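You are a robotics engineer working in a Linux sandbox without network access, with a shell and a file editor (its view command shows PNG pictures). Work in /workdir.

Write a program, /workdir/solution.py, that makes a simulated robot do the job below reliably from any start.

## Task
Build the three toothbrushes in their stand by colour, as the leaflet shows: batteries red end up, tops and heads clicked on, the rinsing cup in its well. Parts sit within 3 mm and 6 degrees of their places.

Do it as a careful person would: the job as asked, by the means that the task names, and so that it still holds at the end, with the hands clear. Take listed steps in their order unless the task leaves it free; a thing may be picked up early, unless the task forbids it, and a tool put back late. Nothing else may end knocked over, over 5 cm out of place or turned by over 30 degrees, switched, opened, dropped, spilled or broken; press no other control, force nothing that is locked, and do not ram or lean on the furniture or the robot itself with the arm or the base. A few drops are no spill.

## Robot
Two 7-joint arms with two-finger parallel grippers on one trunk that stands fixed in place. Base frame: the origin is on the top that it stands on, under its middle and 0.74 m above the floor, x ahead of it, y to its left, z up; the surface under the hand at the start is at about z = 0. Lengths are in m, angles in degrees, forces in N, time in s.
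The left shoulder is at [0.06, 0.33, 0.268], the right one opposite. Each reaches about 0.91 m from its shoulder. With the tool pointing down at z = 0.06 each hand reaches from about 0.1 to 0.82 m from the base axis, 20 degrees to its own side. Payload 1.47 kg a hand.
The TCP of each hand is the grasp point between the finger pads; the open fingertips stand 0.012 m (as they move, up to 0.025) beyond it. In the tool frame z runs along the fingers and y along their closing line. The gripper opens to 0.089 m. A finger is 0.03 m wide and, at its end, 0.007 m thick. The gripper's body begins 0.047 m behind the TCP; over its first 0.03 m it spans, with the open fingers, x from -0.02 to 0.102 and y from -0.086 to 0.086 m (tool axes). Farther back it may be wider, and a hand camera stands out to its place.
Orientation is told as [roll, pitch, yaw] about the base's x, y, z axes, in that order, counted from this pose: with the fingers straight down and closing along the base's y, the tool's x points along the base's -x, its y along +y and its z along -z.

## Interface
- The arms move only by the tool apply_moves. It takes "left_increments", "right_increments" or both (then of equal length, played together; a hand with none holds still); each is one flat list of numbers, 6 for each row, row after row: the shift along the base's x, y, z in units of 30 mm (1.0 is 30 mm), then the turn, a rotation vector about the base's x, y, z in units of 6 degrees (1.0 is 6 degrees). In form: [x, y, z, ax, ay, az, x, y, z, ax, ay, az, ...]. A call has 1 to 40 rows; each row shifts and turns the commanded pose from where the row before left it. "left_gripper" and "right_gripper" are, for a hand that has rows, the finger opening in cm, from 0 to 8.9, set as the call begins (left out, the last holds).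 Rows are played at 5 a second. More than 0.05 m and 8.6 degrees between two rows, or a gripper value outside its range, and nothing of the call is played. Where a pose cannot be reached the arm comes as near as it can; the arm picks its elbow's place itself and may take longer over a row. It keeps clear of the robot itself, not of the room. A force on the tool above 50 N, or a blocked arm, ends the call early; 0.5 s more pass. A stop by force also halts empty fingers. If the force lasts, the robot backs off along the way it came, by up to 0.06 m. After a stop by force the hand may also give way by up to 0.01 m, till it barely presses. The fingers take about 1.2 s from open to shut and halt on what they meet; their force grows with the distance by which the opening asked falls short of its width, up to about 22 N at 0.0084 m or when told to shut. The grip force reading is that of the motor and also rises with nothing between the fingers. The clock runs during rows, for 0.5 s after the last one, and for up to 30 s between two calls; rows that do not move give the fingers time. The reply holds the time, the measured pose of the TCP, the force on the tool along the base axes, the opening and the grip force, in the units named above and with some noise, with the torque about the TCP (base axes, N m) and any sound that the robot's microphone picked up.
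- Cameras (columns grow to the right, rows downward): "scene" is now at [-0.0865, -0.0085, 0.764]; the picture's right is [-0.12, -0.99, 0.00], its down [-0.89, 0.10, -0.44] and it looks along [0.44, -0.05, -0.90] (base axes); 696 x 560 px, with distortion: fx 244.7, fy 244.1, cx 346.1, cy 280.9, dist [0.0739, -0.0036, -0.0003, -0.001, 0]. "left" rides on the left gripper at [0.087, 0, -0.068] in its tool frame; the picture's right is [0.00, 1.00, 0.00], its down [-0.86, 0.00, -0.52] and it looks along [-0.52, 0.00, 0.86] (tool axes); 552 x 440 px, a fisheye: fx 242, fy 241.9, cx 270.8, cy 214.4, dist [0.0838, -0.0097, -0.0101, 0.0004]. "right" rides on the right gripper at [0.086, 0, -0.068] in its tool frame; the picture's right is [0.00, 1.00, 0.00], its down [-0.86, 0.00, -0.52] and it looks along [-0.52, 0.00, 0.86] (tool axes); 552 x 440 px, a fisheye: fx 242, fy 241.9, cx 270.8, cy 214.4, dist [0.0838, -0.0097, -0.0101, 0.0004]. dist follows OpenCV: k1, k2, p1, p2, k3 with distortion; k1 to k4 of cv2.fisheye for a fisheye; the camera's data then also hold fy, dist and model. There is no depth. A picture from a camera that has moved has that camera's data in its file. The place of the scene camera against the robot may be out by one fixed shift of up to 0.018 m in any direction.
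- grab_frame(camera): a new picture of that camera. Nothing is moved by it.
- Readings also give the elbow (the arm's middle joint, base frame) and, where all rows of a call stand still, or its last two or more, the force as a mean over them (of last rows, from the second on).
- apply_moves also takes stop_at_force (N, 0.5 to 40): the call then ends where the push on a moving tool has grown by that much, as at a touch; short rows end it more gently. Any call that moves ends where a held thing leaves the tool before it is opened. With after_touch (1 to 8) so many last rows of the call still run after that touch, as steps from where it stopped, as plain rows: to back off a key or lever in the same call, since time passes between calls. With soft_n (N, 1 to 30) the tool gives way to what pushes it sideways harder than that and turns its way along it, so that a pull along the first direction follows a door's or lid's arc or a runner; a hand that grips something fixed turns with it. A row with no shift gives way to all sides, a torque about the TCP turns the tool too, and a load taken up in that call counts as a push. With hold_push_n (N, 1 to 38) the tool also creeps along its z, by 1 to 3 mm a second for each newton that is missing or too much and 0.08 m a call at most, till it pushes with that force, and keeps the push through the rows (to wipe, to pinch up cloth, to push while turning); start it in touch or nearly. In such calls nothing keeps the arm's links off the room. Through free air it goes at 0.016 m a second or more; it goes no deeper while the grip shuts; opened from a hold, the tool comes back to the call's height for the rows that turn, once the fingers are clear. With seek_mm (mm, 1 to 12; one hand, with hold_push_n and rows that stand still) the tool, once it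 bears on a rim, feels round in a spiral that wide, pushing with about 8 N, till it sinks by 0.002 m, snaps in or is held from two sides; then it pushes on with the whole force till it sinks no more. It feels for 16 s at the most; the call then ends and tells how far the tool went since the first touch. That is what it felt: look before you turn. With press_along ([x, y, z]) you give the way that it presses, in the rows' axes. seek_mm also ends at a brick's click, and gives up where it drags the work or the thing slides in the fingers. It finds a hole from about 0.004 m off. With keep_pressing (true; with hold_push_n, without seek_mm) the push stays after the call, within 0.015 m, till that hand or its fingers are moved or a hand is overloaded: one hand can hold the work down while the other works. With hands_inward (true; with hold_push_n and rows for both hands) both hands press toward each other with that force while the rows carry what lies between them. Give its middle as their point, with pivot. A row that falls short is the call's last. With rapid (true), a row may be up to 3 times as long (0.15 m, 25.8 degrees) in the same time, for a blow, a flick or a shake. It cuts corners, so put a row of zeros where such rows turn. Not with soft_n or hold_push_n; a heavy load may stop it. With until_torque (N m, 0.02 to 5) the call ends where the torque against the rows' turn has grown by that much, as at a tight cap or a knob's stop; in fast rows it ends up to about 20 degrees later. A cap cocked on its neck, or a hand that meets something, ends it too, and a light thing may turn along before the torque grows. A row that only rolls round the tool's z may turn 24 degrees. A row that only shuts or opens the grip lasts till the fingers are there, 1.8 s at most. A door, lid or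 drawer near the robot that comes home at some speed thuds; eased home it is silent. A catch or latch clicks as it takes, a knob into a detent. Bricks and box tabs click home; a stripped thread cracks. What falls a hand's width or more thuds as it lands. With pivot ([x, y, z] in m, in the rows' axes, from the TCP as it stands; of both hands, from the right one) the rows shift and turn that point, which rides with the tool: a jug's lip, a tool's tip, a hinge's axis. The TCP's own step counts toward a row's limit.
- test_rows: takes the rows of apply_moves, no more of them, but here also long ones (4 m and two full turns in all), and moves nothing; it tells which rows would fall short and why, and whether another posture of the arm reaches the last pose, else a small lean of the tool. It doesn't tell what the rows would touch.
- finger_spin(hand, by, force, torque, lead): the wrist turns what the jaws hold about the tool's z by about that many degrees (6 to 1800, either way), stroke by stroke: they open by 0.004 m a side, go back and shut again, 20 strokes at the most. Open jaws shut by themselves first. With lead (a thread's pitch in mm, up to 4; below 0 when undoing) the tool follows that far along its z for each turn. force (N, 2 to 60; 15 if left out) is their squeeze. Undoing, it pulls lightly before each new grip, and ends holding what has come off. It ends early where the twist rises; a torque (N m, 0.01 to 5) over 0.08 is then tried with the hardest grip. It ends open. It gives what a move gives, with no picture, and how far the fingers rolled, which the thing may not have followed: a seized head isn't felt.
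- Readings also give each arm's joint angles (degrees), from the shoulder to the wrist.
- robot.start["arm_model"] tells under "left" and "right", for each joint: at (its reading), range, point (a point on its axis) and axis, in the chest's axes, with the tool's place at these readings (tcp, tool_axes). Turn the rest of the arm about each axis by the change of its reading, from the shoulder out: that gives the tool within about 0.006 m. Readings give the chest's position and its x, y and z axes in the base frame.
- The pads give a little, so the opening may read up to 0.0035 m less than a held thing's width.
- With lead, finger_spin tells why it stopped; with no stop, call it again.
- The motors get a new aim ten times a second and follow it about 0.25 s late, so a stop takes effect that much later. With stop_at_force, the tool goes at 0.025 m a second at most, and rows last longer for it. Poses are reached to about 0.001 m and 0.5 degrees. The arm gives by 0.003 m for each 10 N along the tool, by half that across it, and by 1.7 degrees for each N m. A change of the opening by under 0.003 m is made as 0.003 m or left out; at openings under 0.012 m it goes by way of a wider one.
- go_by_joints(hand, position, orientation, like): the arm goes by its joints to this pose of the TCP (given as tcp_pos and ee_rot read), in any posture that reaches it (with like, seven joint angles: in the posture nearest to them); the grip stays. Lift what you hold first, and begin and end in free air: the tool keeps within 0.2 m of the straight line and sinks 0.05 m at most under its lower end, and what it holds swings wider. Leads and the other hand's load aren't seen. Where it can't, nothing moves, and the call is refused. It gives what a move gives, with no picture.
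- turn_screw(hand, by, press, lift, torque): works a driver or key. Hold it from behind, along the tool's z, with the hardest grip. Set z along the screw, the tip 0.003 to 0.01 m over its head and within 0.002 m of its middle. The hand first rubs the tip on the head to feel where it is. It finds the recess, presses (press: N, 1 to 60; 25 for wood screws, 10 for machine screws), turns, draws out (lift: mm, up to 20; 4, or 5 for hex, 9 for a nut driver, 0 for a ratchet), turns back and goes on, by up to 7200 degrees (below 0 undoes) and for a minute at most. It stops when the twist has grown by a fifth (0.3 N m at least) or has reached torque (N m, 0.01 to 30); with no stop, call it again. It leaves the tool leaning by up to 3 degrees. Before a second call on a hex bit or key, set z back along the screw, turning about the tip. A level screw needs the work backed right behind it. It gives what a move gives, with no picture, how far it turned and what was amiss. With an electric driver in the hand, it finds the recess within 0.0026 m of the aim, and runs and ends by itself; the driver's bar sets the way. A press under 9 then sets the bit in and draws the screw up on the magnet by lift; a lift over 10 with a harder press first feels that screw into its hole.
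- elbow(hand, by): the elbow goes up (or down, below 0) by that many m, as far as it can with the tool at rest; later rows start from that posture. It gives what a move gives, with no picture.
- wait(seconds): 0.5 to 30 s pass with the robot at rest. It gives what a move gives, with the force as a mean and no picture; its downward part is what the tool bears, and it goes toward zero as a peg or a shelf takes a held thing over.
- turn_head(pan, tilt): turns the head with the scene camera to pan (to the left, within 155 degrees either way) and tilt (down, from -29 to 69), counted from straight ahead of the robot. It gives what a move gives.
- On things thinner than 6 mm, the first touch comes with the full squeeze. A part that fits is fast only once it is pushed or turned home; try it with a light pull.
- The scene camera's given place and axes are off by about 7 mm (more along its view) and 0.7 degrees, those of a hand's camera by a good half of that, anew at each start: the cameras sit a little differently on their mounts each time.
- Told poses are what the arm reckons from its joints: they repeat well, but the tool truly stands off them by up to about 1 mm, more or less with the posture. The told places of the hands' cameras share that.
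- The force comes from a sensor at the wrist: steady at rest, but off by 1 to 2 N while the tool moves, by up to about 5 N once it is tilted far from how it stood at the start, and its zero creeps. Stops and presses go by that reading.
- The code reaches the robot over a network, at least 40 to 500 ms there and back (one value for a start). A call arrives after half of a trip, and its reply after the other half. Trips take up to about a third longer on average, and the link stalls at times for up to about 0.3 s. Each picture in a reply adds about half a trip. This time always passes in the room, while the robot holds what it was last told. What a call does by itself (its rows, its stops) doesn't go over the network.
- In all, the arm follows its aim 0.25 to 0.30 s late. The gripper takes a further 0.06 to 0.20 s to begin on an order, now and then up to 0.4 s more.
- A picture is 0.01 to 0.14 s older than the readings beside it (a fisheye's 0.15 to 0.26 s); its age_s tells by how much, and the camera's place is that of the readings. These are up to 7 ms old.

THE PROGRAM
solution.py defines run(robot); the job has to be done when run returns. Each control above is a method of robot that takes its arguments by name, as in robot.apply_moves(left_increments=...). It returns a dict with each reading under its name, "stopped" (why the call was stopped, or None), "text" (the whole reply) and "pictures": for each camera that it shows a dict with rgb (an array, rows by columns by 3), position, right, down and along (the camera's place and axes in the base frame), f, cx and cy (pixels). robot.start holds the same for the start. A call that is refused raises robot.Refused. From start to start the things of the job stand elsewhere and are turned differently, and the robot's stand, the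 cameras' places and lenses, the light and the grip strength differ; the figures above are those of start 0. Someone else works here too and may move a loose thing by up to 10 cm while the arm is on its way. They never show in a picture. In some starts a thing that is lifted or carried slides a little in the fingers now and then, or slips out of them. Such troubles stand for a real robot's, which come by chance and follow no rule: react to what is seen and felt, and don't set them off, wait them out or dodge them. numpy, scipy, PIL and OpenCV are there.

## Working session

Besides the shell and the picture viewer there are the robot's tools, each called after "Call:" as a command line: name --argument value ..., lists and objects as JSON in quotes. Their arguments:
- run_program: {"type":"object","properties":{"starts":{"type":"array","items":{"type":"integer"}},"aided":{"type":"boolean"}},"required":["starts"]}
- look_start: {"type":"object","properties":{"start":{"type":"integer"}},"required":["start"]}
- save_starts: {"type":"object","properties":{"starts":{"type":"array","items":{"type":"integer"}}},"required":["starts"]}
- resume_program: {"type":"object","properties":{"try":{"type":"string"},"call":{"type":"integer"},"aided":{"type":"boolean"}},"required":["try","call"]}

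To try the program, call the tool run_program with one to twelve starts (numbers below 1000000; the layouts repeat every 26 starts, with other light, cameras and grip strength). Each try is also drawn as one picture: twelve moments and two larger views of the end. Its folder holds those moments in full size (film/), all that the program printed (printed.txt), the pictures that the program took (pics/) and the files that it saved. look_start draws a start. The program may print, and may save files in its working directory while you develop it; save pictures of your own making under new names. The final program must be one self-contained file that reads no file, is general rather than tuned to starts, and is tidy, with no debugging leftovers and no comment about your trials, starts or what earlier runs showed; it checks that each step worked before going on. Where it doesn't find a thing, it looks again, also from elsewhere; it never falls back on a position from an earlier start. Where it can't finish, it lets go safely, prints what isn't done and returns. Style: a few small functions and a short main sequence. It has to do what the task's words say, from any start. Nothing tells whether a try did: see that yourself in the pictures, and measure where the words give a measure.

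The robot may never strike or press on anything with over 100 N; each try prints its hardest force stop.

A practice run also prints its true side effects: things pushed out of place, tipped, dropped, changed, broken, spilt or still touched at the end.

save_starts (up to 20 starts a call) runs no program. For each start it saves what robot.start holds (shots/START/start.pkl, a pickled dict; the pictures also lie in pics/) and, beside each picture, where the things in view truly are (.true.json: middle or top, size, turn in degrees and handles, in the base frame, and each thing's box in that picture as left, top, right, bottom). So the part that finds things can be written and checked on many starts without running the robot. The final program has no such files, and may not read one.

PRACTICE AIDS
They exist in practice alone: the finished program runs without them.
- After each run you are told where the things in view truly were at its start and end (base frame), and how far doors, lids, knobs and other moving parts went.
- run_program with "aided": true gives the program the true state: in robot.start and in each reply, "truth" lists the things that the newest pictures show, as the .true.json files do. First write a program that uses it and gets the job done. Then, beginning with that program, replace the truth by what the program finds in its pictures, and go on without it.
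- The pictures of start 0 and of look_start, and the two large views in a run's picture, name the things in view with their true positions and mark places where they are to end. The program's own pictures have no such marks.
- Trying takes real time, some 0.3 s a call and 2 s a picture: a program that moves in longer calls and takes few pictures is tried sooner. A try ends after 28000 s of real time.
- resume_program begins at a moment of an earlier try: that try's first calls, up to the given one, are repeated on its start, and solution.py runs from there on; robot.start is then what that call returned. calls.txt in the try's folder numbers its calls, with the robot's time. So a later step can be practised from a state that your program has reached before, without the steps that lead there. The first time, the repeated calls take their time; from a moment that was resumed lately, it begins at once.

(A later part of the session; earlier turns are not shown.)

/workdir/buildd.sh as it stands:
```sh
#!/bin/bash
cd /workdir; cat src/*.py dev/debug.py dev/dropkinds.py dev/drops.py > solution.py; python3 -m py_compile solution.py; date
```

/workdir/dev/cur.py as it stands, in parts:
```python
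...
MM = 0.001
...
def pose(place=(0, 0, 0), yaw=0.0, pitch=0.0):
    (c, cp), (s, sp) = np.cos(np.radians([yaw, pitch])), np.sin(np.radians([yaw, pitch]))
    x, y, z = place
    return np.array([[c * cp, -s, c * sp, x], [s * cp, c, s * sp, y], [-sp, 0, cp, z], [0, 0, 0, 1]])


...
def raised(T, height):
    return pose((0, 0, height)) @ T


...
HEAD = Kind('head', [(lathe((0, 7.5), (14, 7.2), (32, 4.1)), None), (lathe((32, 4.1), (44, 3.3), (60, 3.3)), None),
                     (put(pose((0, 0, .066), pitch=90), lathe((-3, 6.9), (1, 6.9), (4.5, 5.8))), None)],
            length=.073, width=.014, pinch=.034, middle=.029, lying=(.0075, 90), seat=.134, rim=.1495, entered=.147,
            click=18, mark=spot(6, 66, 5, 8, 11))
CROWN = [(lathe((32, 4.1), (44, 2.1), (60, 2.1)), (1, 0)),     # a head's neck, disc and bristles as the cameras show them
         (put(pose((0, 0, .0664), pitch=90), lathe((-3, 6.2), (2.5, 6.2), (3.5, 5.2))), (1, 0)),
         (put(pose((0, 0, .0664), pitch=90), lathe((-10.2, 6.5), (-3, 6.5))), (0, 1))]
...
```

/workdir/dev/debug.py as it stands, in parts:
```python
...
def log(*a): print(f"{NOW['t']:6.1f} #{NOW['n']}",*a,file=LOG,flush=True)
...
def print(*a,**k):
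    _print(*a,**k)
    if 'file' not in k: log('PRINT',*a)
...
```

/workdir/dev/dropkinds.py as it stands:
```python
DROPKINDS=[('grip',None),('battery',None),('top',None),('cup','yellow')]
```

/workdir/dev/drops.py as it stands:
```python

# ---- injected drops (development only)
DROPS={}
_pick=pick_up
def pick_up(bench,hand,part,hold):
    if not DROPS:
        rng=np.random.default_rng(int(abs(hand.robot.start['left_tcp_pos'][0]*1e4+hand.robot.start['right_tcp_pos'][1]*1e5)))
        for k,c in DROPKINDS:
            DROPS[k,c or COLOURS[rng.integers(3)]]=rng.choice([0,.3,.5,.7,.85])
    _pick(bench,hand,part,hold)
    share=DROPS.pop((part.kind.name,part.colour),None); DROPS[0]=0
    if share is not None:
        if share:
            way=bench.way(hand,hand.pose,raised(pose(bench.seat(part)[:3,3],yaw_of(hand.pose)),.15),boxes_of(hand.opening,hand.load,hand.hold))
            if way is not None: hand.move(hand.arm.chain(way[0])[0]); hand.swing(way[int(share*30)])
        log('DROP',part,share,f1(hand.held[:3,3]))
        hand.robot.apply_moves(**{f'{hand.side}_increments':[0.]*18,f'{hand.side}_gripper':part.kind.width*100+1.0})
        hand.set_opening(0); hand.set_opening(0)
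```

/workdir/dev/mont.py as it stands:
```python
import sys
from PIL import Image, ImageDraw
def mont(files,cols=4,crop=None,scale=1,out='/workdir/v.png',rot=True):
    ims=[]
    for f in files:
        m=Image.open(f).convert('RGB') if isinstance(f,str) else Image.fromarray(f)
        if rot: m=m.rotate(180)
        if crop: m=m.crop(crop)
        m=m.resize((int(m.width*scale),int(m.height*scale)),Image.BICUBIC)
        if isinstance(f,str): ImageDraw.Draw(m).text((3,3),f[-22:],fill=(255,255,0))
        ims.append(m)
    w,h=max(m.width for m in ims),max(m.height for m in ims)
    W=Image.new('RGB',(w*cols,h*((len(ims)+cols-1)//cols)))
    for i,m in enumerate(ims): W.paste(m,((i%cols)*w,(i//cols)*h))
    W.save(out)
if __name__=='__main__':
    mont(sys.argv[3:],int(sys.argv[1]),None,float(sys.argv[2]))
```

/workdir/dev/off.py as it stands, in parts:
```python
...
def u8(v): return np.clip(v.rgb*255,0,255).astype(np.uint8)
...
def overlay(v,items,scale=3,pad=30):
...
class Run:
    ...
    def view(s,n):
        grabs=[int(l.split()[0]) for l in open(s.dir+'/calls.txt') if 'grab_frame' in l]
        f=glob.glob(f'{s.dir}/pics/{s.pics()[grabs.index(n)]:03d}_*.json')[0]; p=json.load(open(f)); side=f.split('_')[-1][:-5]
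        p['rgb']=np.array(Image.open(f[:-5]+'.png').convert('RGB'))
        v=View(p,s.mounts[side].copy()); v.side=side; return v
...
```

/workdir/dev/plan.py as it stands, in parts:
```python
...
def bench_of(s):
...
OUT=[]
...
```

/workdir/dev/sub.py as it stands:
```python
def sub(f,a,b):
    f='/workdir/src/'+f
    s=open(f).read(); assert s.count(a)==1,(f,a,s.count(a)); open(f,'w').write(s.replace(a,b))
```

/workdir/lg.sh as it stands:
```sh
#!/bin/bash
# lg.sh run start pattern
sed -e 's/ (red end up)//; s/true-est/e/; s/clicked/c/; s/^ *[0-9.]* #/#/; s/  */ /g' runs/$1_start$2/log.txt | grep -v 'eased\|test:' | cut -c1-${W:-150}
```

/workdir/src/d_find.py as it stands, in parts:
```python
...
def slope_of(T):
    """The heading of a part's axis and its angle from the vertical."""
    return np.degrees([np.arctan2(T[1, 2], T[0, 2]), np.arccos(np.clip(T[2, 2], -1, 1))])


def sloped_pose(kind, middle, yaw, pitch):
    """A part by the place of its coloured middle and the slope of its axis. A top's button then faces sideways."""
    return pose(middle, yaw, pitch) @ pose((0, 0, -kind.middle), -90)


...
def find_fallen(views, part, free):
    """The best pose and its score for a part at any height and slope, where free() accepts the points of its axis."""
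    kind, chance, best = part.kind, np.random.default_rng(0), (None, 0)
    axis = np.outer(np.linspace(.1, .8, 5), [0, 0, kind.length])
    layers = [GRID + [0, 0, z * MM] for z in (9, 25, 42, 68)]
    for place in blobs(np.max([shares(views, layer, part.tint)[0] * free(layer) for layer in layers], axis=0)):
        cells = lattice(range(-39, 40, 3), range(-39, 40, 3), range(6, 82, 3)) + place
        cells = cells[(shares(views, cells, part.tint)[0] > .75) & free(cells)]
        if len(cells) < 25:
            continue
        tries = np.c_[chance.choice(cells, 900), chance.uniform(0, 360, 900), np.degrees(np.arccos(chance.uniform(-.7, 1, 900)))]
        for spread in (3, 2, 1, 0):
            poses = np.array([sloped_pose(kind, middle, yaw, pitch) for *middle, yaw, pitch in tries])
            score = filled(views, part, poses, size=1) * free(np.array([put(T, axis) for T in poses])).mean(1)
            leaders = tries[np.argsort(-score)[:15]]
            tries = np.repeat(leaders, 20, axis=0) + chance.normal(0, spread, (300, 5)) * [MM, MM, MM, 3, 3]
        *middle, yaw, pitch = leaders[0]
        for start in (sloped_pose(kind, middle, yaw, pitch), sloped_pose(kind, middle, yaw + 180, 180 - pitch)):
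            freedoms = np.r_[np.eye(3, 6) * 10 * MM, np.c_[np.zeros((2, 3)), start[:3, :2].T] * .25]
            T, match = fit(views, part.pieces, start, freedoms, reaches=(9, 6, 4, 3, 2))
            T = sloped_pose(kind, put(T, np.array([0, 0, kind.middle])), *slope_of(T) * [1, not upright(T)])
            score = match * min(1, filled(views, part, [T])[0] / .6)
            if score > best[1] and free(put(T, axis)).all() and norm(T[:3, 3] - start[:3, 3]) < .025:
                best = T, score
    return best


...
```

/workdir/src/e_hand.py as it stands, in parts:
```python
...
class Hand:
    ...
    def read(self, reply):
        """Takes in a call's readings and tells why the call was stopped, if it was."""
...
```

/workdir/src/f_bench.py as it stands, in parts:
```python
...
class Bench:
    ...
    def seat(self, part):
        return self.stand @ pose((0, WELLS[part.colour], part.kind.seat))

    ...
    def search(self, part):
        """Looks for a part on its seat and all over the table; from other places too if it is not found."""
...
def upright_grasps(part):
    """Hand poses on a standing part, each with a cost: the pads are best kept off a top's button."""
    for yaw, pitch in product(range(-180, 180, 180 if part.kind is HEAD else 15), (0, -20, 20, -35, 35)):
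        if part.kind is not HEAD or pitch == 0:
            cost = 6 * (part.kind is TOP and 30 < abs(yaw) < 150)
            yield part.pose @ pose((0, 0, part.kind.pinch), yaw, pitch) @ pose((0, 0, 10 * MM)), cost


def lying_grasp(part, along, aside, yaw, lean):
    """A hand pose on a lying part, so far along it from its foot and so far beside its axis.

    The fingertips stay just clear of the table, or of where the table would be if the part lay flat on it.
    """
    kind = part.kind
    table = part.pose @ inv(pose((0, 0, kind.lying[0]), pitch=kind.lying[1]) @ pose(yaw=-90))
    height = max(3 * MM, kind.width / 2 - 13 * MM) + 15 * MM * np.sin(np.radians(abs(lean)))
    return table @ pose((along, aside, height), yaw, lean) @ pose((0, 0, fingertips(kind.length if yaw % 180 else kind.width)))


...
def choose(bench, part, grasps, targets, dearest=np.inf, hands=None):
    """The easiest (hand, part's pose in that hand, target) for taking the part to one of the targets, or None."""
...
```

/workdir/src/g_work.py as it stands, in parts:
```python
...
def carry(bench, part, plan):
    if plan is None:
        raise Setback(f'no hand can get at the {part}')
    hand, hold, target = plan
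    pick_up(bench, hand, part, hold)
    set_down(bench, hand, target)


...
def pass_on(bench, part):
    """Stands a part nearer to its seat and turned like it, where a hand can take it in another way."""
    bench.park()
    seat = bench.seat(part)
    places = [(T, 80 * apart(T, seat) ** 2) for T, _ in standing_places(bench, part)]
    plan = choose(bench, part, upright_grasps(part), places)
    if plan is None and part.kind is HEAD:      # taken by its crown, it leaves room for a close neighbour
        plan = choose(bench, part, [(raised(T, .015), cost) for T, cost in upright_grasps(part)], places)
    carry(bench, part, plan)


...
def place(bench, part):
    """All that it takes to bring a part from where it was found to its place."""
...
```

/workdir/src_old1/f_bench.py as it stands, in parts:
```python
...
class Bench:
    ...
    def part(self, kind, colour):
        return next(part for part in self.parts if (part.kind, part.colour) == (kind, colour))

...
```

```bash
cd /workdir/dev; python3 - <<'E'
from sub import sub
sub('f_bench.py','''def lying_grasp(part''','''def cramped_grasps(part):
    """Grasps that leave room for a standing part's close neighbour: with the edges of the pads, or a head by its crown."""
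    for (T, cost), aside in product(upright_grasps(part), (-9 * MM, 0, 9 * MM)):
        yield raised(T, .015 * (part.kind is HEAD)) @ pose((aside, 0, 0)), cost + abs(aside) / (5 * MM)


def lying_grasp(part''')
sub('g_work.py','''    plan = choose(bench, part, upright_grasps(part), places)
    if plan is None and part.kind is HEAD:      # taken by its crown, it leaves room for a close neighbour
        plan = choose(bench, part, [(raised(T, .015), cost) for T, cost in upright_grasps(part)], places)
    carry(bench, part, plan)
''','''    carry(bench, part, choose(bench, part, upright_grasps(part), places) or choose(bench, part, cramped_grasps(part), places))
''')
E
cd ..; cat > dev/t55.py <<'E'
import plan
from plan import *
import off
B=plan.B=bench_of(8)
for p in B.parts[:5]: p.built=True; p.pose=B.seat(p)
b=B.parts[5]; b.pose=pose((.3266,.0747,.028)); print(B.seat(B.parts[0])[:3,3])
t=time.time()
try: place(B,b)
except Setback as e: print(e)
print(OUT,time.time()-t)
E
python3 dev/t55.py
```

```text
[0.3  0.07 0.01]
[(np.float64(4.368729427057456), np.float64(0.0), 'g-battery l c4.4 w0.0 p-0>-0')] 1.08929443359375
```

```bash
cd /workdir; cat > dev/t55.py <<'E'
import plan
from plan import *
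import off
for dx,dy in ((.027,0),(.024,0),(.022,0),(.022,.022),(.0,.024)):
    B=plan.B=bench_of(8); OUT.clear()
    for p in B.parts[:5]: p.built=True; p.pose=B.seat(p)
    b=B.parts[5]; b.pose=pose(B.seat(B.parts[0])[:3,3]+[dx,dy,.019])
    t=time.time()
    try: place(B,b)
    except Setback as e: print(e)
    print([o[2] for o in OUT],round(time.time()-t))
E
python3 dev/t55.py
```

```text
['g-battery l c5.8 w0.0 p-0>-0 table', 'g-battery l c0.6 w0.0 p-0>-0'] 12
['g-battery l c6.9 w0.0 p-0>-0 table', 'g-battery l c0.6 w0.0 p-0>-0'] 8
['g-battery l c7.7 w0.0 p-0>-0 table', 'g-battery l c0.6 w0.0 p-0>-0'] 7
['g-battery l c4.0 w0.0 p-0>-0'] 1
['g-battery l c7.3 w0.0 p-0>-0 table', 'g-battery l c0.6 w0.0 p-0>-0'] 8
```

```bash
cd /workdir; cat > dev/t56.py <<'E'
from off import *
import off
off.DEBUG_fallen=lambda part,T,score: print('  ',None if T is None else (T[:3,3]*1e3,slope_of(T)),round(score,2))
from plan import bench_of
for name,lay,nb,wins in (('053_start2011',9,5,[(340,370),(340,405),(414,440),(508,538)]),('053_start2010',8,5,[(356,385),(429,455),(534,560)])):
    R=Run(name); G=[int(l.split()[0]) for l in open(R.dir+'/calls.txt') if 'grab_frame' in l]
    for a,b in wins:
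        V=[R.view(n) for n in G if a<n<=b]
        B=bench_of(lay); B.stand=R.stand
        for p in B.parts[:nb]: p.built=True; p.pose=B.seat(p)
        p=B.parts[nb]; p.pose=None; print(name,len(V),end='')
        B.find_fallen(V,p)
E
python3 dev/t56.py; cd dev; python3 - <<'E'
from sub import sub
sub('d_find.py',"""        for start in (sloped_pose(kind, middle, yaw, pitch), sloped_pose(kind, middle, yaw + 180, 180 - pitch)):
""","""        for start in (sloped_pose(kind, middle, *slope) for slope in ((yaw, pitch), (yaw + 180, 180 - pitch), (0, 0))):
""")
E
cd ..; python3 dev/t56.py
```

```text
053_start2011 8   (array([309.48, -25.45, 107.12]), array([137.2, 160.3])) 0.29
053_start2011 17   (array([278.3 ,  -4.12,  30.78]), array([-29.94,  35.55])) 0.25
053_start2011 8   (array([279.21,  -8.84,  33.55]), array([-21.6 ,  28.89])) 0.3
053_start2011 8   (array([274.36, -19.3 ,  36.12]), array([ 4.96, 33.71])) 0.3
053_start2010 8   (array([326.39,  74.79,  28.28]), array([0., 0.])) 0.51
053_start2010 8   (array([326.67,  74.55,  28.82]), array([0., 0.])) 0.53
053_start2010 8   (array([326.63,  74.52,  28.64]), array([0., 0.])) 0.49
053_start2011 8   (array([299.68, -16.9 ,  30.69]), array([0., 0.])) 0.75
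053_start2011 17   (array([299.76, -17.09,  29.9 ]), array([0., 0.])) 0.76
053_start2011 8   (array([299.68, -17.05,  30.49]), array([0., 0.])) 0.78
053_start2011 8   (array([299.75, -16.98,  30.88]), array([0., 0.])) 0.76
053_start2010 8   (array([326.37,  74.71,  28.7 ]), array([0., 0.])) 0.52
053_start2010 8   (array([326.67,  74.55,  28.82]), array([0., 0.])) 0.53
053_start2010 8   (array([326.34,  74.54,  28.73]), array([0., 0.])) 0.54
```

```bash
cd /workdir; echo "DROPKINDS=[('grip',None),('battery',None),('top',None),('head',None)]" > dev/dropkinds.py; ./buildd.sh
```

```text
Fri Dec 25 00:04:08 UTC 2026
```

Call:
run_program --starts '[2010,2009,2003,2008,2019,2025]' --aided true

```text
start 2010: the program ran to its end; ended at 2218 s after 1226 calls; force stops 0; side effects: none; picture: runs/054_start2010/film.png
truly, at the start (base frame, m): toothbrush stand middle [0.226, 0.132, 0.015], turned 140.0 degrees; rinsing cup middle [0.336, -0.335, 0.041], turned -131.0 degrees; blue brush grip middle [0.335, 0.304, 0.037], turned -108.0 degrees; battery middle [0.125, -0.179, 0.025], turned 115.0 degrees; pink brush grip middle [0.497, 0.326, 0.037], turned 91.0 degrees; battery middle [0.521, -0.064, 0.025], turned -38.0 degrees; green brush grip middle [0.232, 0.499, 0.037], turned -99.0 degrees; battery middle [0.406, 0.051, 0.025], turned 66.0 degrees; blue motor top middle [0.48, 0.404, 0.014], turned 138.0 degrees; blue brush head middle [0.408, -0.183, 0.054], turned -99.0 degrees; pink motor top middle [0.446, 0.233, 0.014], turned 105.0 degrees; pink brush head middle [0.4, -0.232, 0.054], turned -99.0 degrees; green motor top middle [0.361, 0.383, 0.014], turned -116.0 degrees; green brush head middle [0.416, -0.133, 0.054], turned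 -99.0 degrees; leaflet middle [0.66, 0.115, 0.133], turned -90.0 degrees; parts block middle [0.382, -0.178, 0.016], turned -99.0 degrees
truly, at the end (base frame, m): toothbrush stand middle [0.226, 0.132, 0.015], turned 140.0 degrees; rinsing cup middle [0.154, 0.188, 0.051], turned 99.0 degrees; blue brush grip middle [0.297, 0.067, 0.047], turned -148.0 degrees; pink brush grip middle [0.251, 0.106, 0.047], turned 36.0 degrees; green brush grip middle [0.205, 0.145, 0.047], turned 172.0 degrees; blue motor top middle [0.297, 0.067, 0.113], turned 140.0 degrees; blue brush head middle [0.298, 0.068, 0.171], turned 139.0 degrees; pink motor top middle [0.251, 0.106, 0.113], turned 140.0 degrees; pink brush head middle [0.252, 0.107, 0.171], turned 140.0 degrees; green motor top middle [0.205, 0.145, 0.113], turned 139.0 degrees; green brush head middle [0.207, 0.146, 0.171], turned 141.0 degrees; parts block middle [0.382, -0.176, 0.016], turned -99.0 degrees
the green grip slipped out of the fingers; looking again
the pink battery (red end up) slipped out of the fingers; looking again
the fingers did not close on the blue top; looking again
the blue top slipped out of the fingers; looking again
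the blue head slipped out of the fingers; looking again
the fingers met something on their way down to the blue head; looking again
the fingers met something on their way down to the blue head; looking again
the toothbrushes are built and the cup is in its well

start 2009: the program ran to its end; ended at 1907 s after 968 calls; force stops 0; side effects: none; picture: runs/054_start2009/film.png
truly, at the start (base frame, m): toothbrush stand middle [0.379, -0.165, 0.015], turned -164.0 degrees; rinsing cup middle [0.296, -0.53, 0.041], turned -140.0 degrees; blue brush grip middle [0.173, 0.225, 0.037], turned 125.0 degrees; battery middle [0.334, -0.339, 0.025], turned -34.0 degrees; pink brush grip middle [0.389, 0.078, 0.037], turned -15.0 degrees; battery middle [0.238, -0.44, 0.025], turned -83.0 degrees; green brush grip middle [0.265, 0.286, 0.037], turned 129.0 degrees; battery middle [0.212, -0.207, 0.025], turned 54.0 degrees; blue motor top middle [0.47, 0.2, 0.014], turned -3.0 degrees; blue brush head middle [0.462, -0.42, 0.054], turned -99.0 degrees; pink motor top middle [0.306, -0.021, 0.037], turned -87.0 degrees; pink brush head middle [0.454, -0.47, 0.054], turned -99.0 degrees; green motor top middle [0.319, 0.035, 0.037], turned -76.0 degrees; green brush head middle [0.469, -0.371, 0.054], turned -99.0 degrees; parts block middle [0.436, -0.416, 0.016], turned -99.0 degrees; leaflet middle [0.651, -0.159, 0.133], turned -86.0 degrees
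truly, at the end (base frame, m): toothbrush stand middle [0.379, -0.165, 0.015], turned -164.0 degrees; rinsing cup middle [0.296, -0.53, 0.041], turned -140.0 degrees; blue brush grip middle [0.475, -0.142, 0.047], turned 133.0 degrees; pink brush grip middle [0.416, -0.159, 0.047], turned -44.0 degrees; battery middle [0.475, -0.142, 0.071], turned -107.0 degrees; green brush grip middle [0.358, -0.175, 0.047], turned 130.0 degrees; blue motor top middle [0.424, -0.085, 0.014], turned 85.0 degrees; blue brush head middle [0.462, -0.42, 0.054], turned -99.0 degrees; pink motor top middle [0.416, -0.159, 0.113], turned -165.0 degrees; pink brush head middle [0.454, -0.47, 0.054], turned -99.0 degrees; green motor top middle [0.358, -0.175, 0.113], turned -164.0 degrees; green brush head middle [0.469, -0.371, 0.054], turned -99.0 degrees; parts block middle [0.436, -0.416, 0.016], turned -99.0 degrees
the blue grip slipped out of the fingers; looking again
the blue battery (red end up) slipped out of the fingers; looking again
the blue top slipped out of the fingers; looking again
the fingers did not close on the blue top; looking again
no hand can get at the blue top; looking again
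no hand can get at the blue top; looking again
no hand can get at the blue top; looking again
no hand can get at the blue top; looking again
no hand can get at the blue top; looking again
no hand can get at the blue top; looking again
no hand can get at the blue top; looking again
giving up: the blue top cannot be built in
not done: blue top, blue head, pink head, green head, yellow cup

start 2003: the program ran to its end; ended at 2014 s after 1050 calls; force stops 0; side effects: none; picture: runs/054_start2003/film.png
truly, at the start (base frame, m): toothbrush stand middle [0.25, -0.072, 0.015], turned -79.0 degrees; rinsing cup middle [0.293, -0.472, 0.041], turned -76.0 degrees; blue brush grip middle [0.25, 0.159, 0.037], turned 37.0 degrees; battery middle [0.429, -0.153, 0.025], turned -38.0 degrees; pink brush grip middle [0.367, 0.065, 0.037], turned -101.0 degrees; battery middle [0.211, -0.363, 0.025], turned 109.0 degrees; green brush grip middle [0.363, 0.005, 0.037], turned -125.0 degrees; battery middle [0.139, -0.241, 0.025], turned 173.0 degrees; blue motor top middle [0.27, 0.272, 0.014], turned -163.0 degrees; blue brush head middle [0.444, -0.309, 0.054], turned -93.0 degrees; pink motor top middle [0.327, 0.119, 0.014], turned 6.0 degrees; pink brush head middle [0.442, -0.359, 0.054], turned -93.0 degrees; green motor top middle [0.429, 0.208, 0.014], turned 102.0 degrees; green brush head middle [0.447, -0.259, 0.054], turned -93.0 degrees; leaflet middle [0.601, -0.043, 0.133], turned -94.0 degrees; parts block middle [0.418, -0.308, 0.016], turned -93.0 degrees
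truly, at the end (base frame, m): toothbrush stand middle [0.25, -0.072, 0.015], turned -79.0 degrees; rinsing cup middle [0.272, -0.16, 0.051], turned -4.0 degrees; blue brush grip middle [0.235, 0.025, 0.047], turned 18.0 degrees; pink brush grip middle [0.247, -0.034, 0.047], turned -120.0 degrees; green brush grip middle [0.258, -0.093, 0.047], turned -77.0 degrees; blue motor top middle [0.235, 0.025, 0.113], turned -80.0 degrees; blue brush head middle [0.233, 0.024, 0.171], turned -79.0 degrees; pink motor top middle [0.247, -0.034, 0.113], turned -79.0 degrees; pink brush head middle [0.246, -0.034, 0.171], turned -78.0 degrees; green motor top middle [0.258, -0.093, 0.113], turned -79.0 degrees; green brush head middle [0.257, -0.093, 0.171], turned -78.0 degrees; parts block middle [0.418, -0.306, 0.016], turned -92.0 degrees
the green grip slipped out of the fingers; looking again
the green battery (red end up) slipped out of the fingers; looking again
the pink top slipped out of the fingers; looking again
the blue head slipped out of the fingers; looking again
the toothbrushes are built and the cup is in its well

start 2008: the program ran to its end; ended at 2977 s after 1690 calls; force stops 0; side effects: none; picture: runs/054_start2008/film.png
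truly, at the start (base frame, m): toothbrush stand middle [0.319, 0.076, 0.015], turned -82.0 degrees; rinsing cup middle [0.203, -0.249, 0.041], turned 172.0 degrees; blue brush grip middle [0.544, 0.434, 0.037], turned -126.0 degrees; battery middle [0.425, -0.366, 0.025], turned -171.0 degrees; pink brush grip middle [0.212, 0.09, 0.037], turned 14.0 degrees; battery middle [0.309, -0.105, 0.025], turned -158.0 degrees; green brush grip middle [0.426, 0.148, 0.037], turned -85.0 degrees; battery middle [0.16, 0.09, 0.025], turned 102.0 degrees; blue motor top middle [0.27, 0.468, 0.014], turned 32.0 degrees; blue brush head middle [0.44, -0.175, 0.054], turned -96.0 degrees; pink motor top middle [0.24, 0.292, 0.014], turned -169.0 degrees; pink brush head middle [0.436, -0.225, 0.054], turned -96.0 degrees; green motor top middle [0.297, 0.387, 0.014], turned -171.0 degrees; green brush head middle [0.445, -0.125, 0.054], turned -96.0 degrees; leaflet middle [0.567, 0.149, 0.133], turned -93.0 degrees; parts block middle [0.414, -0.172, 0.016], turned -96.0 degrees
truly, at the end (base frame, m): toothbrush stand middle [0.32, 0.076, 0.015], turned -82.0 degrees; rinsing cup middle [0.336, -0.013, 0.051], turned 90.0 degrees; blue brush grip middle [0.31, 0.174, 0.047], turned 56.0 degrees; pink brush grip middle [0.318, 0.114, 0.047], turned 49.0 degrees; green brush grip middle [0.327, 0.054, 0.047], turned -106.0 degrees; blue motor top middle [0.31, 0.174, 0.113], turned -82.0 degrees; blue brush head middle [0.308, 0.173, 0.171], turned -82.0 degrees; pink motor top middle [0.318, 0.114, 0.113], turned -83.0 degrees; pink brush head middle [0.317, 0.114, 0.171], turned -81.0 degrees; green motor top middle [0.327, 0.054, 0.113], turned -83.0 degrees; green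 brush head middle [0.325, 0.054, 0.171], turned -83.0 degrees
the blue grip slipped out of the fingers; looking again
the pink battery (red end up) slipped out of the fingers; looking again
no hand can get at the green battery (red end up); looking again
no hand can get at the green battery (red end up); looking again
no hand can get at the green battery (red end up); looking again
no hand can get at the green battery (red end up); looking again
the pink top slipped out of the fingers; looking again
the pink head slipped out of the fingers; looking again
the pink head is nowhere to be seen; looking again
the pink head is not where it was; looking again
the fingers did not close on the pink head; looking again
the pink head is nowhere to be seen; looking again
the pink head is nowhere to be seen; looking again
the toothbrushes are built and the cup is in its well

start 2019: the program ran to its end; ended at 2215 s after 1255 calls; force stops 0; side effects: none; picture: runs/054_start2019/film.png
truly, at the start (base frame, m): toothbrush stand middle [0.23, -0.027, 0.015], turned -37.0 degrees; rinsing cup middle [0.185, -0.378, 0.041], turned -91.0 degrees; blue brush grip middle [0.44, 0.195, 0.037], turned 126.0 degrees; battery middle [0.473, 0.06, 0.025], turned -56.0 degrees; pink brush grip middle [0.302, 0.299, 0.037], turned 150.0 degrees; battery middle [0.45, -0.11, 0.025], turned 64.0 degrees; green brush grip middle [0.483, -0.017, 0.037], turned -119.0 degrees; battery middle [0.467, -0.329, 0.025], turned -87.0 degrees; blue motor top middle [0.552, 0.199, 0.014], turned -98.0 degrees; blue brush head middle [0.439, -0.311, 0.054], turned -106.0 degrees; pink motor top middle [0.36, 0.129, 0.014], turned -167.0 degrees; pink brush head middle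 [0.426, -0.359, 0.054], turned -106.0 degrees; green motor top middle [0.372, 0.212, 0.014], turned -112.0 degrees; green brush head middle [0.453, -0.263, 0.054], turned -106.0 degrees; parts block middle [0.414, -0.304, 0.016], turned -106.0 degrees; leaflet middle [0.666, -0.09, 0.133], turned -87.0 degrees
truly, at the end (base frame, m): toothbrush stand middle [0.23, -0.027, 0.015], turned -37.0 degrees; rinsing cup middle [0.185, -0.378, 0.041], turned -91.0 degrees; blue brush grip middle [0.154, 0.034, 0.047], turned 51.0 degrees; pink brush grip middle [0.202, -0.002, 0.047], turned 83.0 degrees; green brush grip middle [0.251, -0.038, 0.047], turned -143.0 degrees; blue motor top middle [0.154, 0.034, 0.113], turned -37.0 degrees; blue brush head middle [0.153, 0.033, 0.171], turned -36.0 degrees; pink motor top middle [0.202, -0.002, 0.113], turned -38.0 degrees; pink brush head middle [0.413, -0.224, 0.054], turned -106.0 degrees; green motor top middle [0.251, -0.038, 0.113], turned -37.0 degrees; green brush head middle [0.25, -0.039, 0.171], turned -36.0 degrees; parts block middle [0.414, -0.303, 0.016], turned -106.0 degrees
the blue grip slipped out of the fingers; looking again
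the blue grip slipped out of the fingers; looking again
the green battery (red end up) slipped out of the fingers; looking again
the blue top slipped out of the fingers; looking again
the pink head slipped out of the fingers; looking again
the bristles of the pink head are not to be seen; looking again
the bristles of the pink head are not to be seen; looking again
the bristles of the pink head are not to be seen; looking again
the bristles of the pink head are not to be seen; looking again
the bristles of the pink head are not to be seen; looking again
the bristles of the pink head are not to be seen; looking again
the bristles of the pink head are not to be seen; looking again
the bristles of the pink head are not to be seen; looking again
giving up: the pink head cannot be built in
not done: pink head, yellow cup

start 2025: the program ran to its end; ended at 2170 s after 1239 calls; force stops 0; side effects: none; picture: runs/054_start2025/film.png
truly, at the start (base frame, m): toothbrush stand middle [0.198, -0.153, 0.015], turned 4.0 degrees; rinsing cup middle [0.408, -0.525, 0.041], turned 22.0 degrees; blue brush grip middle [0.276, 0.052, 0.037], turned -27.0 degrees; battery middle [0.299, -0.024, 0.025], turned 134.0 degrees; pink brush grip middle [0.388, 0.195, 0.037], turned -95.0 degrees; battery middle [0.417, -0.449, 0.025], turned 26.0 degrees; green brush grip middle [0.383, 0.148, 0.037], turned 84.0 degrees; battery middle [0.318, -0.243, 0.025], turned 70.0 degrees; blue motor top middle [0.278, 0.273, 0.014], turned -147.0 degrees; blue brush head middle [0.469, -0.272, 0.054], turned -72.0 degrees; pink motor top middle [0.452, 0.104, 0.014], turned 107.0 degrees; pink brush head middle [0.485, -0.319, 0.054], turned -72.0 degrees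; green motor top middle [0.146, 0.1, 0.014], turned -41.0 degrees; green brush head middle [0.454, -0.224, 0.054], turned -72.0 degrees; parts block middle [0.444, -0.28, 0.016], turned -72.0 degrees; leaflet middle [0.653, -0.066, 0.133], turned -87.0 degrees
truly, at the end (base frame, m): toothbrush stand middle [0.198, -0.153, 0.015], turned 4.0 degrees; rinsing cup middle [0.288, -0.142, 0.051], turned 85.0 degrees; blue brush grip middle [0.101, -0.156, 0.047], turned -9.0 degrees; pink brush grip middle [0.161, -0.151, 0.047], turned 93.0 degrees; green brush grip middle [0.22, -0.147, 0.047], turned 72.0 degrees; blue motor top middle [0.101, -0.156, 0.113], turned 3.0 degrees; blue brush head middle [0.101, -0.157, 0.171], turned 4.0 degrees; pink motor top middle [0.161, -0.151, 0.113], turned 3.0 degrees; pink brush head middle [0.161, -0.153, 0.171], turned 5.0 degrees; green motor top middle [0.22, -0.147, 0.113], turned 2.0 degrees; green brush head middle [0.221, -0.148, 0.171], turned 5.0 degrees; parts block middle [0.444, -0.282, 0.016], turned -73.0 degrees
the pink grip slipped out of the fingers; looking again
the blue battery (red end up) slipped out of the fingers; looking again
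the green battery (red end up) is not where it was; looking again
the green battery (red end up) is not where it was; looking again
the green battery (red end up) is not where it was; looking again
the green battery (red end up) is not where it was; looking again
the green battery (red end up) slipped out of the fingers; looking again
the green top slipped out of the fingers; looking again
the blue head slipped out of the fingers; looking again
the toothbrushes are built and the cup is in its well
```

```bash
cd /workdir; W=130 ./lg.sh 054 2009 | grep -A18 "DROP blue top" | cut -c1-140; echo; W=130 ./lg.sh 054 2019 | grep -A22 "DROP pink head" | grep -v stand| cut -c1-140; cat > dev/t57.py <<'E'
from off import *
ims=[]
R=Run('054_start2019')
for r in [r for r in R.rec if r['tag']=='faced' and r['kind']=='head'][:4]:
    v=R.view(r['pic']); print(r['pic'],r['score'],v.side); ims.append(overlay(v,[(CROWN,r['T'])],scale=5,pad=110))
R=Run('054_start2009')
for r in [r for r in R.rec if r['tag']=='seated' and r['kind']=='top' and r['colour']=='blue'][:3]:
    ims.append(u8(R.view(r['pic']))[20:400,80:480])
mont(ims,4)
E
python3 dev/t57.py
```

```text
#470 DROP blue top 0.7 (478.2 -26.3 174.3)
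#471 txt: heard: thud
#472 PRINT the blue top slipped out of the fingers; looking again
#502 fallen blue top 0.45 taken False (386.7 -89.8 30.2) (-0.3 117.5) e (-0.6 0.9 0.9) tilt 94
#502 found blue top (380.6 -91.0 16.0) (2.2 94.0) e (1.5 0.6 0.6) tilt 94
#508 stand 0.87 (0.7 0.6) 0.0
#508 seated blue top 0.00 0.00 (473.1 -142.4 76.0) e (-54.1 53.4 -99.0) tilt 94 dyaw -103
#524 fallen blue top 0.71 taken False (381.1 -91.2 16.8) (2.9 94.4) e (1.0 0.3 0.1) tilt 94
#524 found blue top (380.6 -91.0 16.0) (2.2 94.0) e (1.5 0.6 0.6) tilt 94
#525 PLAN blue top right cost 19.5 from (41.7 -7.3 2.3) tw 132 p 20 to (43.0 1.5 2.3) tw 83 p 20
#531 relocated blue top 0.81 (381.2 -91.1 16.0) e (1.0 0.0 0.6) tilt 94
#534 txt: stopped in row 1 (right hand): the held thing left the tool; the commanded pose is now the measured one
#535 PRINT the fingers did not close on the blue top; looking again
#565 fallen blue top 0.35 taken False (429.0 -86.1 -13.9) (174.6 39.4) e (18.3 -1.1 -0.7) tilt 94
#565 found blue top (386.4 -81.2 16.0) (-6.8 94.0) e (0.9 0.5 0.6) tilt 94
#571 stand 0.89 (0.8 0.5) 0.0
#571 seated blue top 0.00 0.00 (473.2 -142.3 76.0) e (-49.2 57.3 -99.0) tilt 94 dyaw -111
#587 fallen blue top 0.35 taken False (389.8 -80.6 21.4) (-9.3 116.8) e (1.6 1.0 9.3) tilt 94
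#587 found blue top (386.4 -81.2 16.0) (-6.8 94.0) e (0.9 0.5 0.6) tilt 94

#896 DROP pink head 0.3 (413.2 -222.9 167.1)
#897 txt: heard: thud
#898 PRINT the pink head slipped out of the fingers; looking again
#927 fallen pink head 0.80 taken False (414.7 -222.9 17.4) (0.0 0.0) e (-0.4 1.1 0.1) tilt 0 dyaw -75
#927 found pink head (414.4 -223.0 18.0) (0.0 0.0) e (1.0 -1.6 -0.5) tilt 0 dyaw -2
#934 seated pink head 0.00 0.00 (203.0 -1.7 134.0) e (211.5 -220.3 -116.5) tilt 0 dyaw -69
#941 faced pink head 0.51 (414.4 -223.0 18.0) e (1.0 -1.7 -0.5) tilt 0 dyaw 0
#941 PRINT the bristles of the pink head are not to be seen; looking again
#967 fallen pink head 0.32 taken False (415.3 -233.9 -12.6) (97.2 8.4) e (0.9 4.9 30.4) tilt 0
#967 found pink head (414.6 -223.1 18.0) (0.0 0.0) e (0.8 -1.5 -0.5) tilt 0 dyaw 0
#974 seated pink head 0.00 0.00 (202.9 -1.8 134.0) e (211.6 -220.2 -116.5) tilt 0 dyaw -69
#981 faced pink head 0.50 (414.6 -223.1 18.0) e (0.8 -1.6 -0.5) tilt 0 dyaw 1
#981 PRINT the bristles of the pink head are not to be seen; looking again
#982 PLAN green head right cost 1.2 from (45.5 -26.2 6.2) tw 26 p -0 to (25.1 -3.8 17.8) tw 3 p -0
#987 relocated green head 0.91 (454.5 -261.7 18.0) e (0.9 -1.0 -0.5) tilt 0 dyaw 0
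#991 WEIGHT green head o 13.1 w 0.00
#995 held 0.80 o 13.1 slid (-0.5 -0.1 -1.3) e (1.5 0.9 1.5) tilt 1 dyaw 1
#998 felt foot (254.5 -39.0 148.6) Fz 0.1 o 13.1
#998 net slide -0.4
#1001 held 0.85 o 13.1 slid (0.8 0.5 0.0) e (0.2 0.4 0.9) tilt 1 dyaw 1
939 0.5091353952884674 right
979 0.49629396200180054 right
1053 0.4931564927101135 right
1093 0.4889426827430725 right
```

View /workdir/v.png

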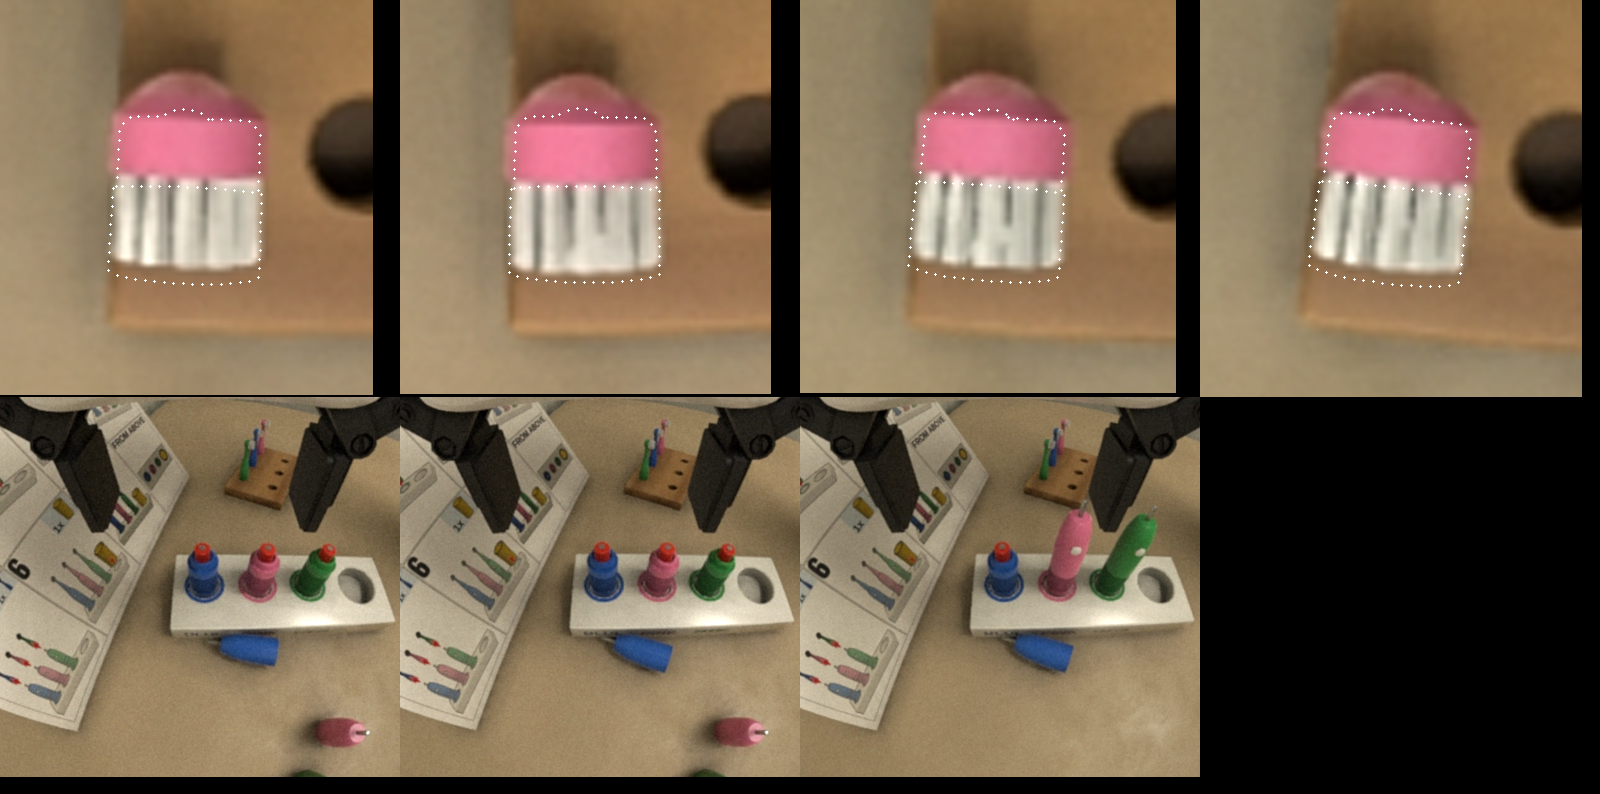

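```bash
cd /workdir; grep -h "faced .* head" runs/0[345]*/log.txt | awk '{for(i=1;i<=NF;i++){if($i=="head")s=$(i+1); if($i=="dyaw")d=$(i+1); if($i=="tilt")t=$(i+1)}; d=d<0?-d:d; b=int(s*10)/10; n[b]++; if(d>4)bad[b]++; if(d>4)print "bad",s,d,"tilt",t} END{for(b in n)print "bin",b,n[b],bad[b]+0}' | sort; python3 - <<'E'
import glob,re
for f in sorted(glob.glob('/workdir/runs/0[2-5]*/log.txt')):
    L=open(f).read().split('\n')
    for i,l in enumerate(L):
        if 'slipped out' in l and not any('DROP' in x for x in L[max(i-4,0):i]):
            plan=[x for x in L[:i] if 'PLAN' in x][-1]; j=L.index(plan)
            m=re.search(r'PLAN (\S+ \S+).*from \((\S+) (\S+).*to \((\S+) (\S+)',plan)
            nxt=[x for x in L[i:] if 'PLAN '+m[1] in x]
            k=re.search(r'from \((\S+) (\S+)',nxt[0]) if nxt else None
            stage=[x.split()[2] for x in L[j+1:i] if len(x.split())>2 and x.split()[2]!='txt:']
            print(f.split('/')[-2][:3]+f.split('/')[-2][9:],m[1].split()[1],m[2],m[3],'>',m[4],m[5],'| landed',k and (k[1],k[2]),stage[-1] if stage else '')
E
```

```text
bad 0.15 46 tilt 0
bad 0.16 63 tilt 0
bad 0.19 24 tilt 0
bad 0.21 8 tilt 0
bad 0.23 9 tilt 0
bad 0.26 23 tilt 0
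bad 0.31 20 tilt 0
bad 0.56 5 tilt 0
bad 0.93 5 tilt 0
bin 0.1 3 3
bin 0.2 4 3
bin 0.3 8 1
bin 0.4 6 0
bin 0.5 8 1
bin 0.6 1 0
bin 0.7 7 0
bin 0.8 16 0
bin 0.9 79 1
02413 top 47.9 7.7 > 26.9 -0.8 | landed ('44.8', '5.3') unlike
02515 battery 43.0 -30.3 > 31.0 12.3 | landed ('19.8', '-17.0') relocated
02515 battery 42.0 -29.4 > 41.1 -37.9 | landed ('42.0', '-29.5') relocated
02627 top 43.9 19.7 > 26.1 -9.4 | landed ('43.9', '19.8') relocated
02632 top 27.9 48.0 > 30.9 17.3 | landed ('30.0', '45.3') unlike
03048 top 44.6 37.8 > 43.1 37.5 | landed ('41.4', '37.8') relocated
03048 top 39.9 36.0 > 21.3 4.1 | landed ('39.8', '36.0') relocated
03146 head 32.2 -2.8 > 36.0 -6.4 | landed ('29.6', '-3.4') relocated
03157 head 43.4 -30.5 > 19.4 -2.2 | landed ('43.3', '-30.6') relocated
03160 top 48.3 40.2 > 51.1 38.5 | landed ('52.5', '40.9') relocated
03259 top 46.4 20.0 > 43.1 21.6 | landed ('39.7', '27.5') relocated
03357 top 28.7 32.7 > 28.0 37.6 | landed ('29.1', '44.5') relocated
03359 top 35.1 -8.2 > 38.2 -0.0 | landed ('35.2', '-8.2') relocated
03359 top 35.2 -8.2 > 38.2 -0.0 | landed ('37.5', '-11.7') relocated
03365 cup 33.7 -22.3 > 32.0 -25.5 | landed ('37.7', '-12.1') unlike
03366 top 48.0 21.0 > 46.6 19.2 | landed ('49.9', '13.9') relocated
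03457 battery 45.3 -7.4 > 13.7 -0.6 | landed ('18.7', '-15.8') relocated
03469 top 40.6 30.2 > 39.2 26.6 | landed ('41.2', '27.3') relocated
03471 top 43.9 20.0 > 29.6 7.9 | landed ('43.8', '19.9') relocated
03471 head 49.2 -22.0 > 29.6 7.9 | landed ('56.1', '-21.8') relocated
03471 head 60.0 -28.0 > 29.6 8.0 | landed ('52.8', '-31.9') relocated
03526 top 28.2 40.5 > 13.2 8.0 | landed ('29.9', '32.3') relocated
03526 top 38.0 36.2 > 36.0 30.2 | landed ('31.3', '31.0') relocated
03547 grip 42.8 28.8 > 26.0 -14.0 | landed ('45.2', '23.7') relocated
03547 top 32.1 23.9 > 22.5 -2.6 | landed ('30.8', '29.8') relocated
03548 top 39.8 35.9 > 21.4 4.1 | landed ('39.8', '35.9') relocated
03559 battery 24.0 -43.9 > 47.4 -14.0 | landed ('33.4', '-33.9') relocated
03559 battery 18.7 -47.2 > 25.2 -41.9 | landed ('21.4', '-20.6') relocated
03559 top 30.4 -2.1 > 41.5 -15.9 | landed ('30.4', '-1.6') relocated
03565 battery 38.4 -47.1 > 32.5 0.9 | landed ('37.6', '-18.1') relocated
03565 top 44.4 12.3 > 47.1 6.4 | landed ('45.5', '13.1') relocated
03570 grip 31.6 14.4 > 28.4 -3.6 | landed ('39.0', '3.5') relocated
03570 top 33.0 21.9 > 32.0 21.8 | landed ('23.3', '34.7') unlike
03571 top 43.8 19.9 > 29.6 7.9 | landed ('44.6', '18.9') relocated
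03747 top 32.1 23.9 > 22.6 -2.6 | landed ('32.2', '23.8') relocated
03772 top 36.9 44.6 > 34.6 48.8 | landed ('36.5', '49.1') relocated
03772 top 36.5 49.1 > 34.6 48.8 | landed ('37.6', '49.9') relocated
0411001 top 29.7 16.9 > 26.6 15.2 | landed ('28.7', '13.6') relocated
0411001 top 28.7 13.6 > 26.6 15.2 | landed ('24.2', '13.5') relocated
0411007 top 36.3 48.1 > 34.0 3.7 | landed ('37.9', '47.2') relocated
0411007 top 43.9 41.9 > 43.2 38.6 | landed ('49.8', '45.7') relocated
042138 top 52.0 39.7 > 29.7 6.5 | landed ('55.3', '38.0') relocated
042149 top 43.7 28.4 > 44.0 18.2 | landed ('48.4', '22.8') relocated
0462019 grip 44.2 19.6 > 15.6 3.5 | landed ('51.7', '26.5') unlike
0462023 grip 42.9 28.7 > 26.1 -14.0 | landed ('43.0', '28.7') relocated
0462023 top 44.0 7.8 > 24.3 -8.6 | landed ('43.9', '7.7') unlike
0492018 top 36.1 31.6 > 20.4 -9.2 | landed ('33.8', '32.6') WEIGHT
0492018 top 36.0 33.0 > 35.2 30.6 | landed ('16.5', '37.3') unlike
0492023 head 56.0 -40.0 > 25.8 -14.1 | landed ('57.7', '-29.0') unlike
0492023 head 50.8 -25.8 > 44.0 -14.0 | landed ('45.7', '-27.5') posture
0492023 head 44.0 -11.5 > 44.0 -10.4 | landed ('41.7', '-12.6') relocated
0502025 grip 24.3 12.0 > 16.4 -15.1 | landed ('25.9', '-3.3') relocated
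0542019 grip 47.8 27.5 > 42.6 23.2 | landed ('51.1', '25.3') relocated
0542025 battery 32.0 -31.4 > 32.0 -33.5 | landed ('32.1', '-38.6') WEIGHT
```

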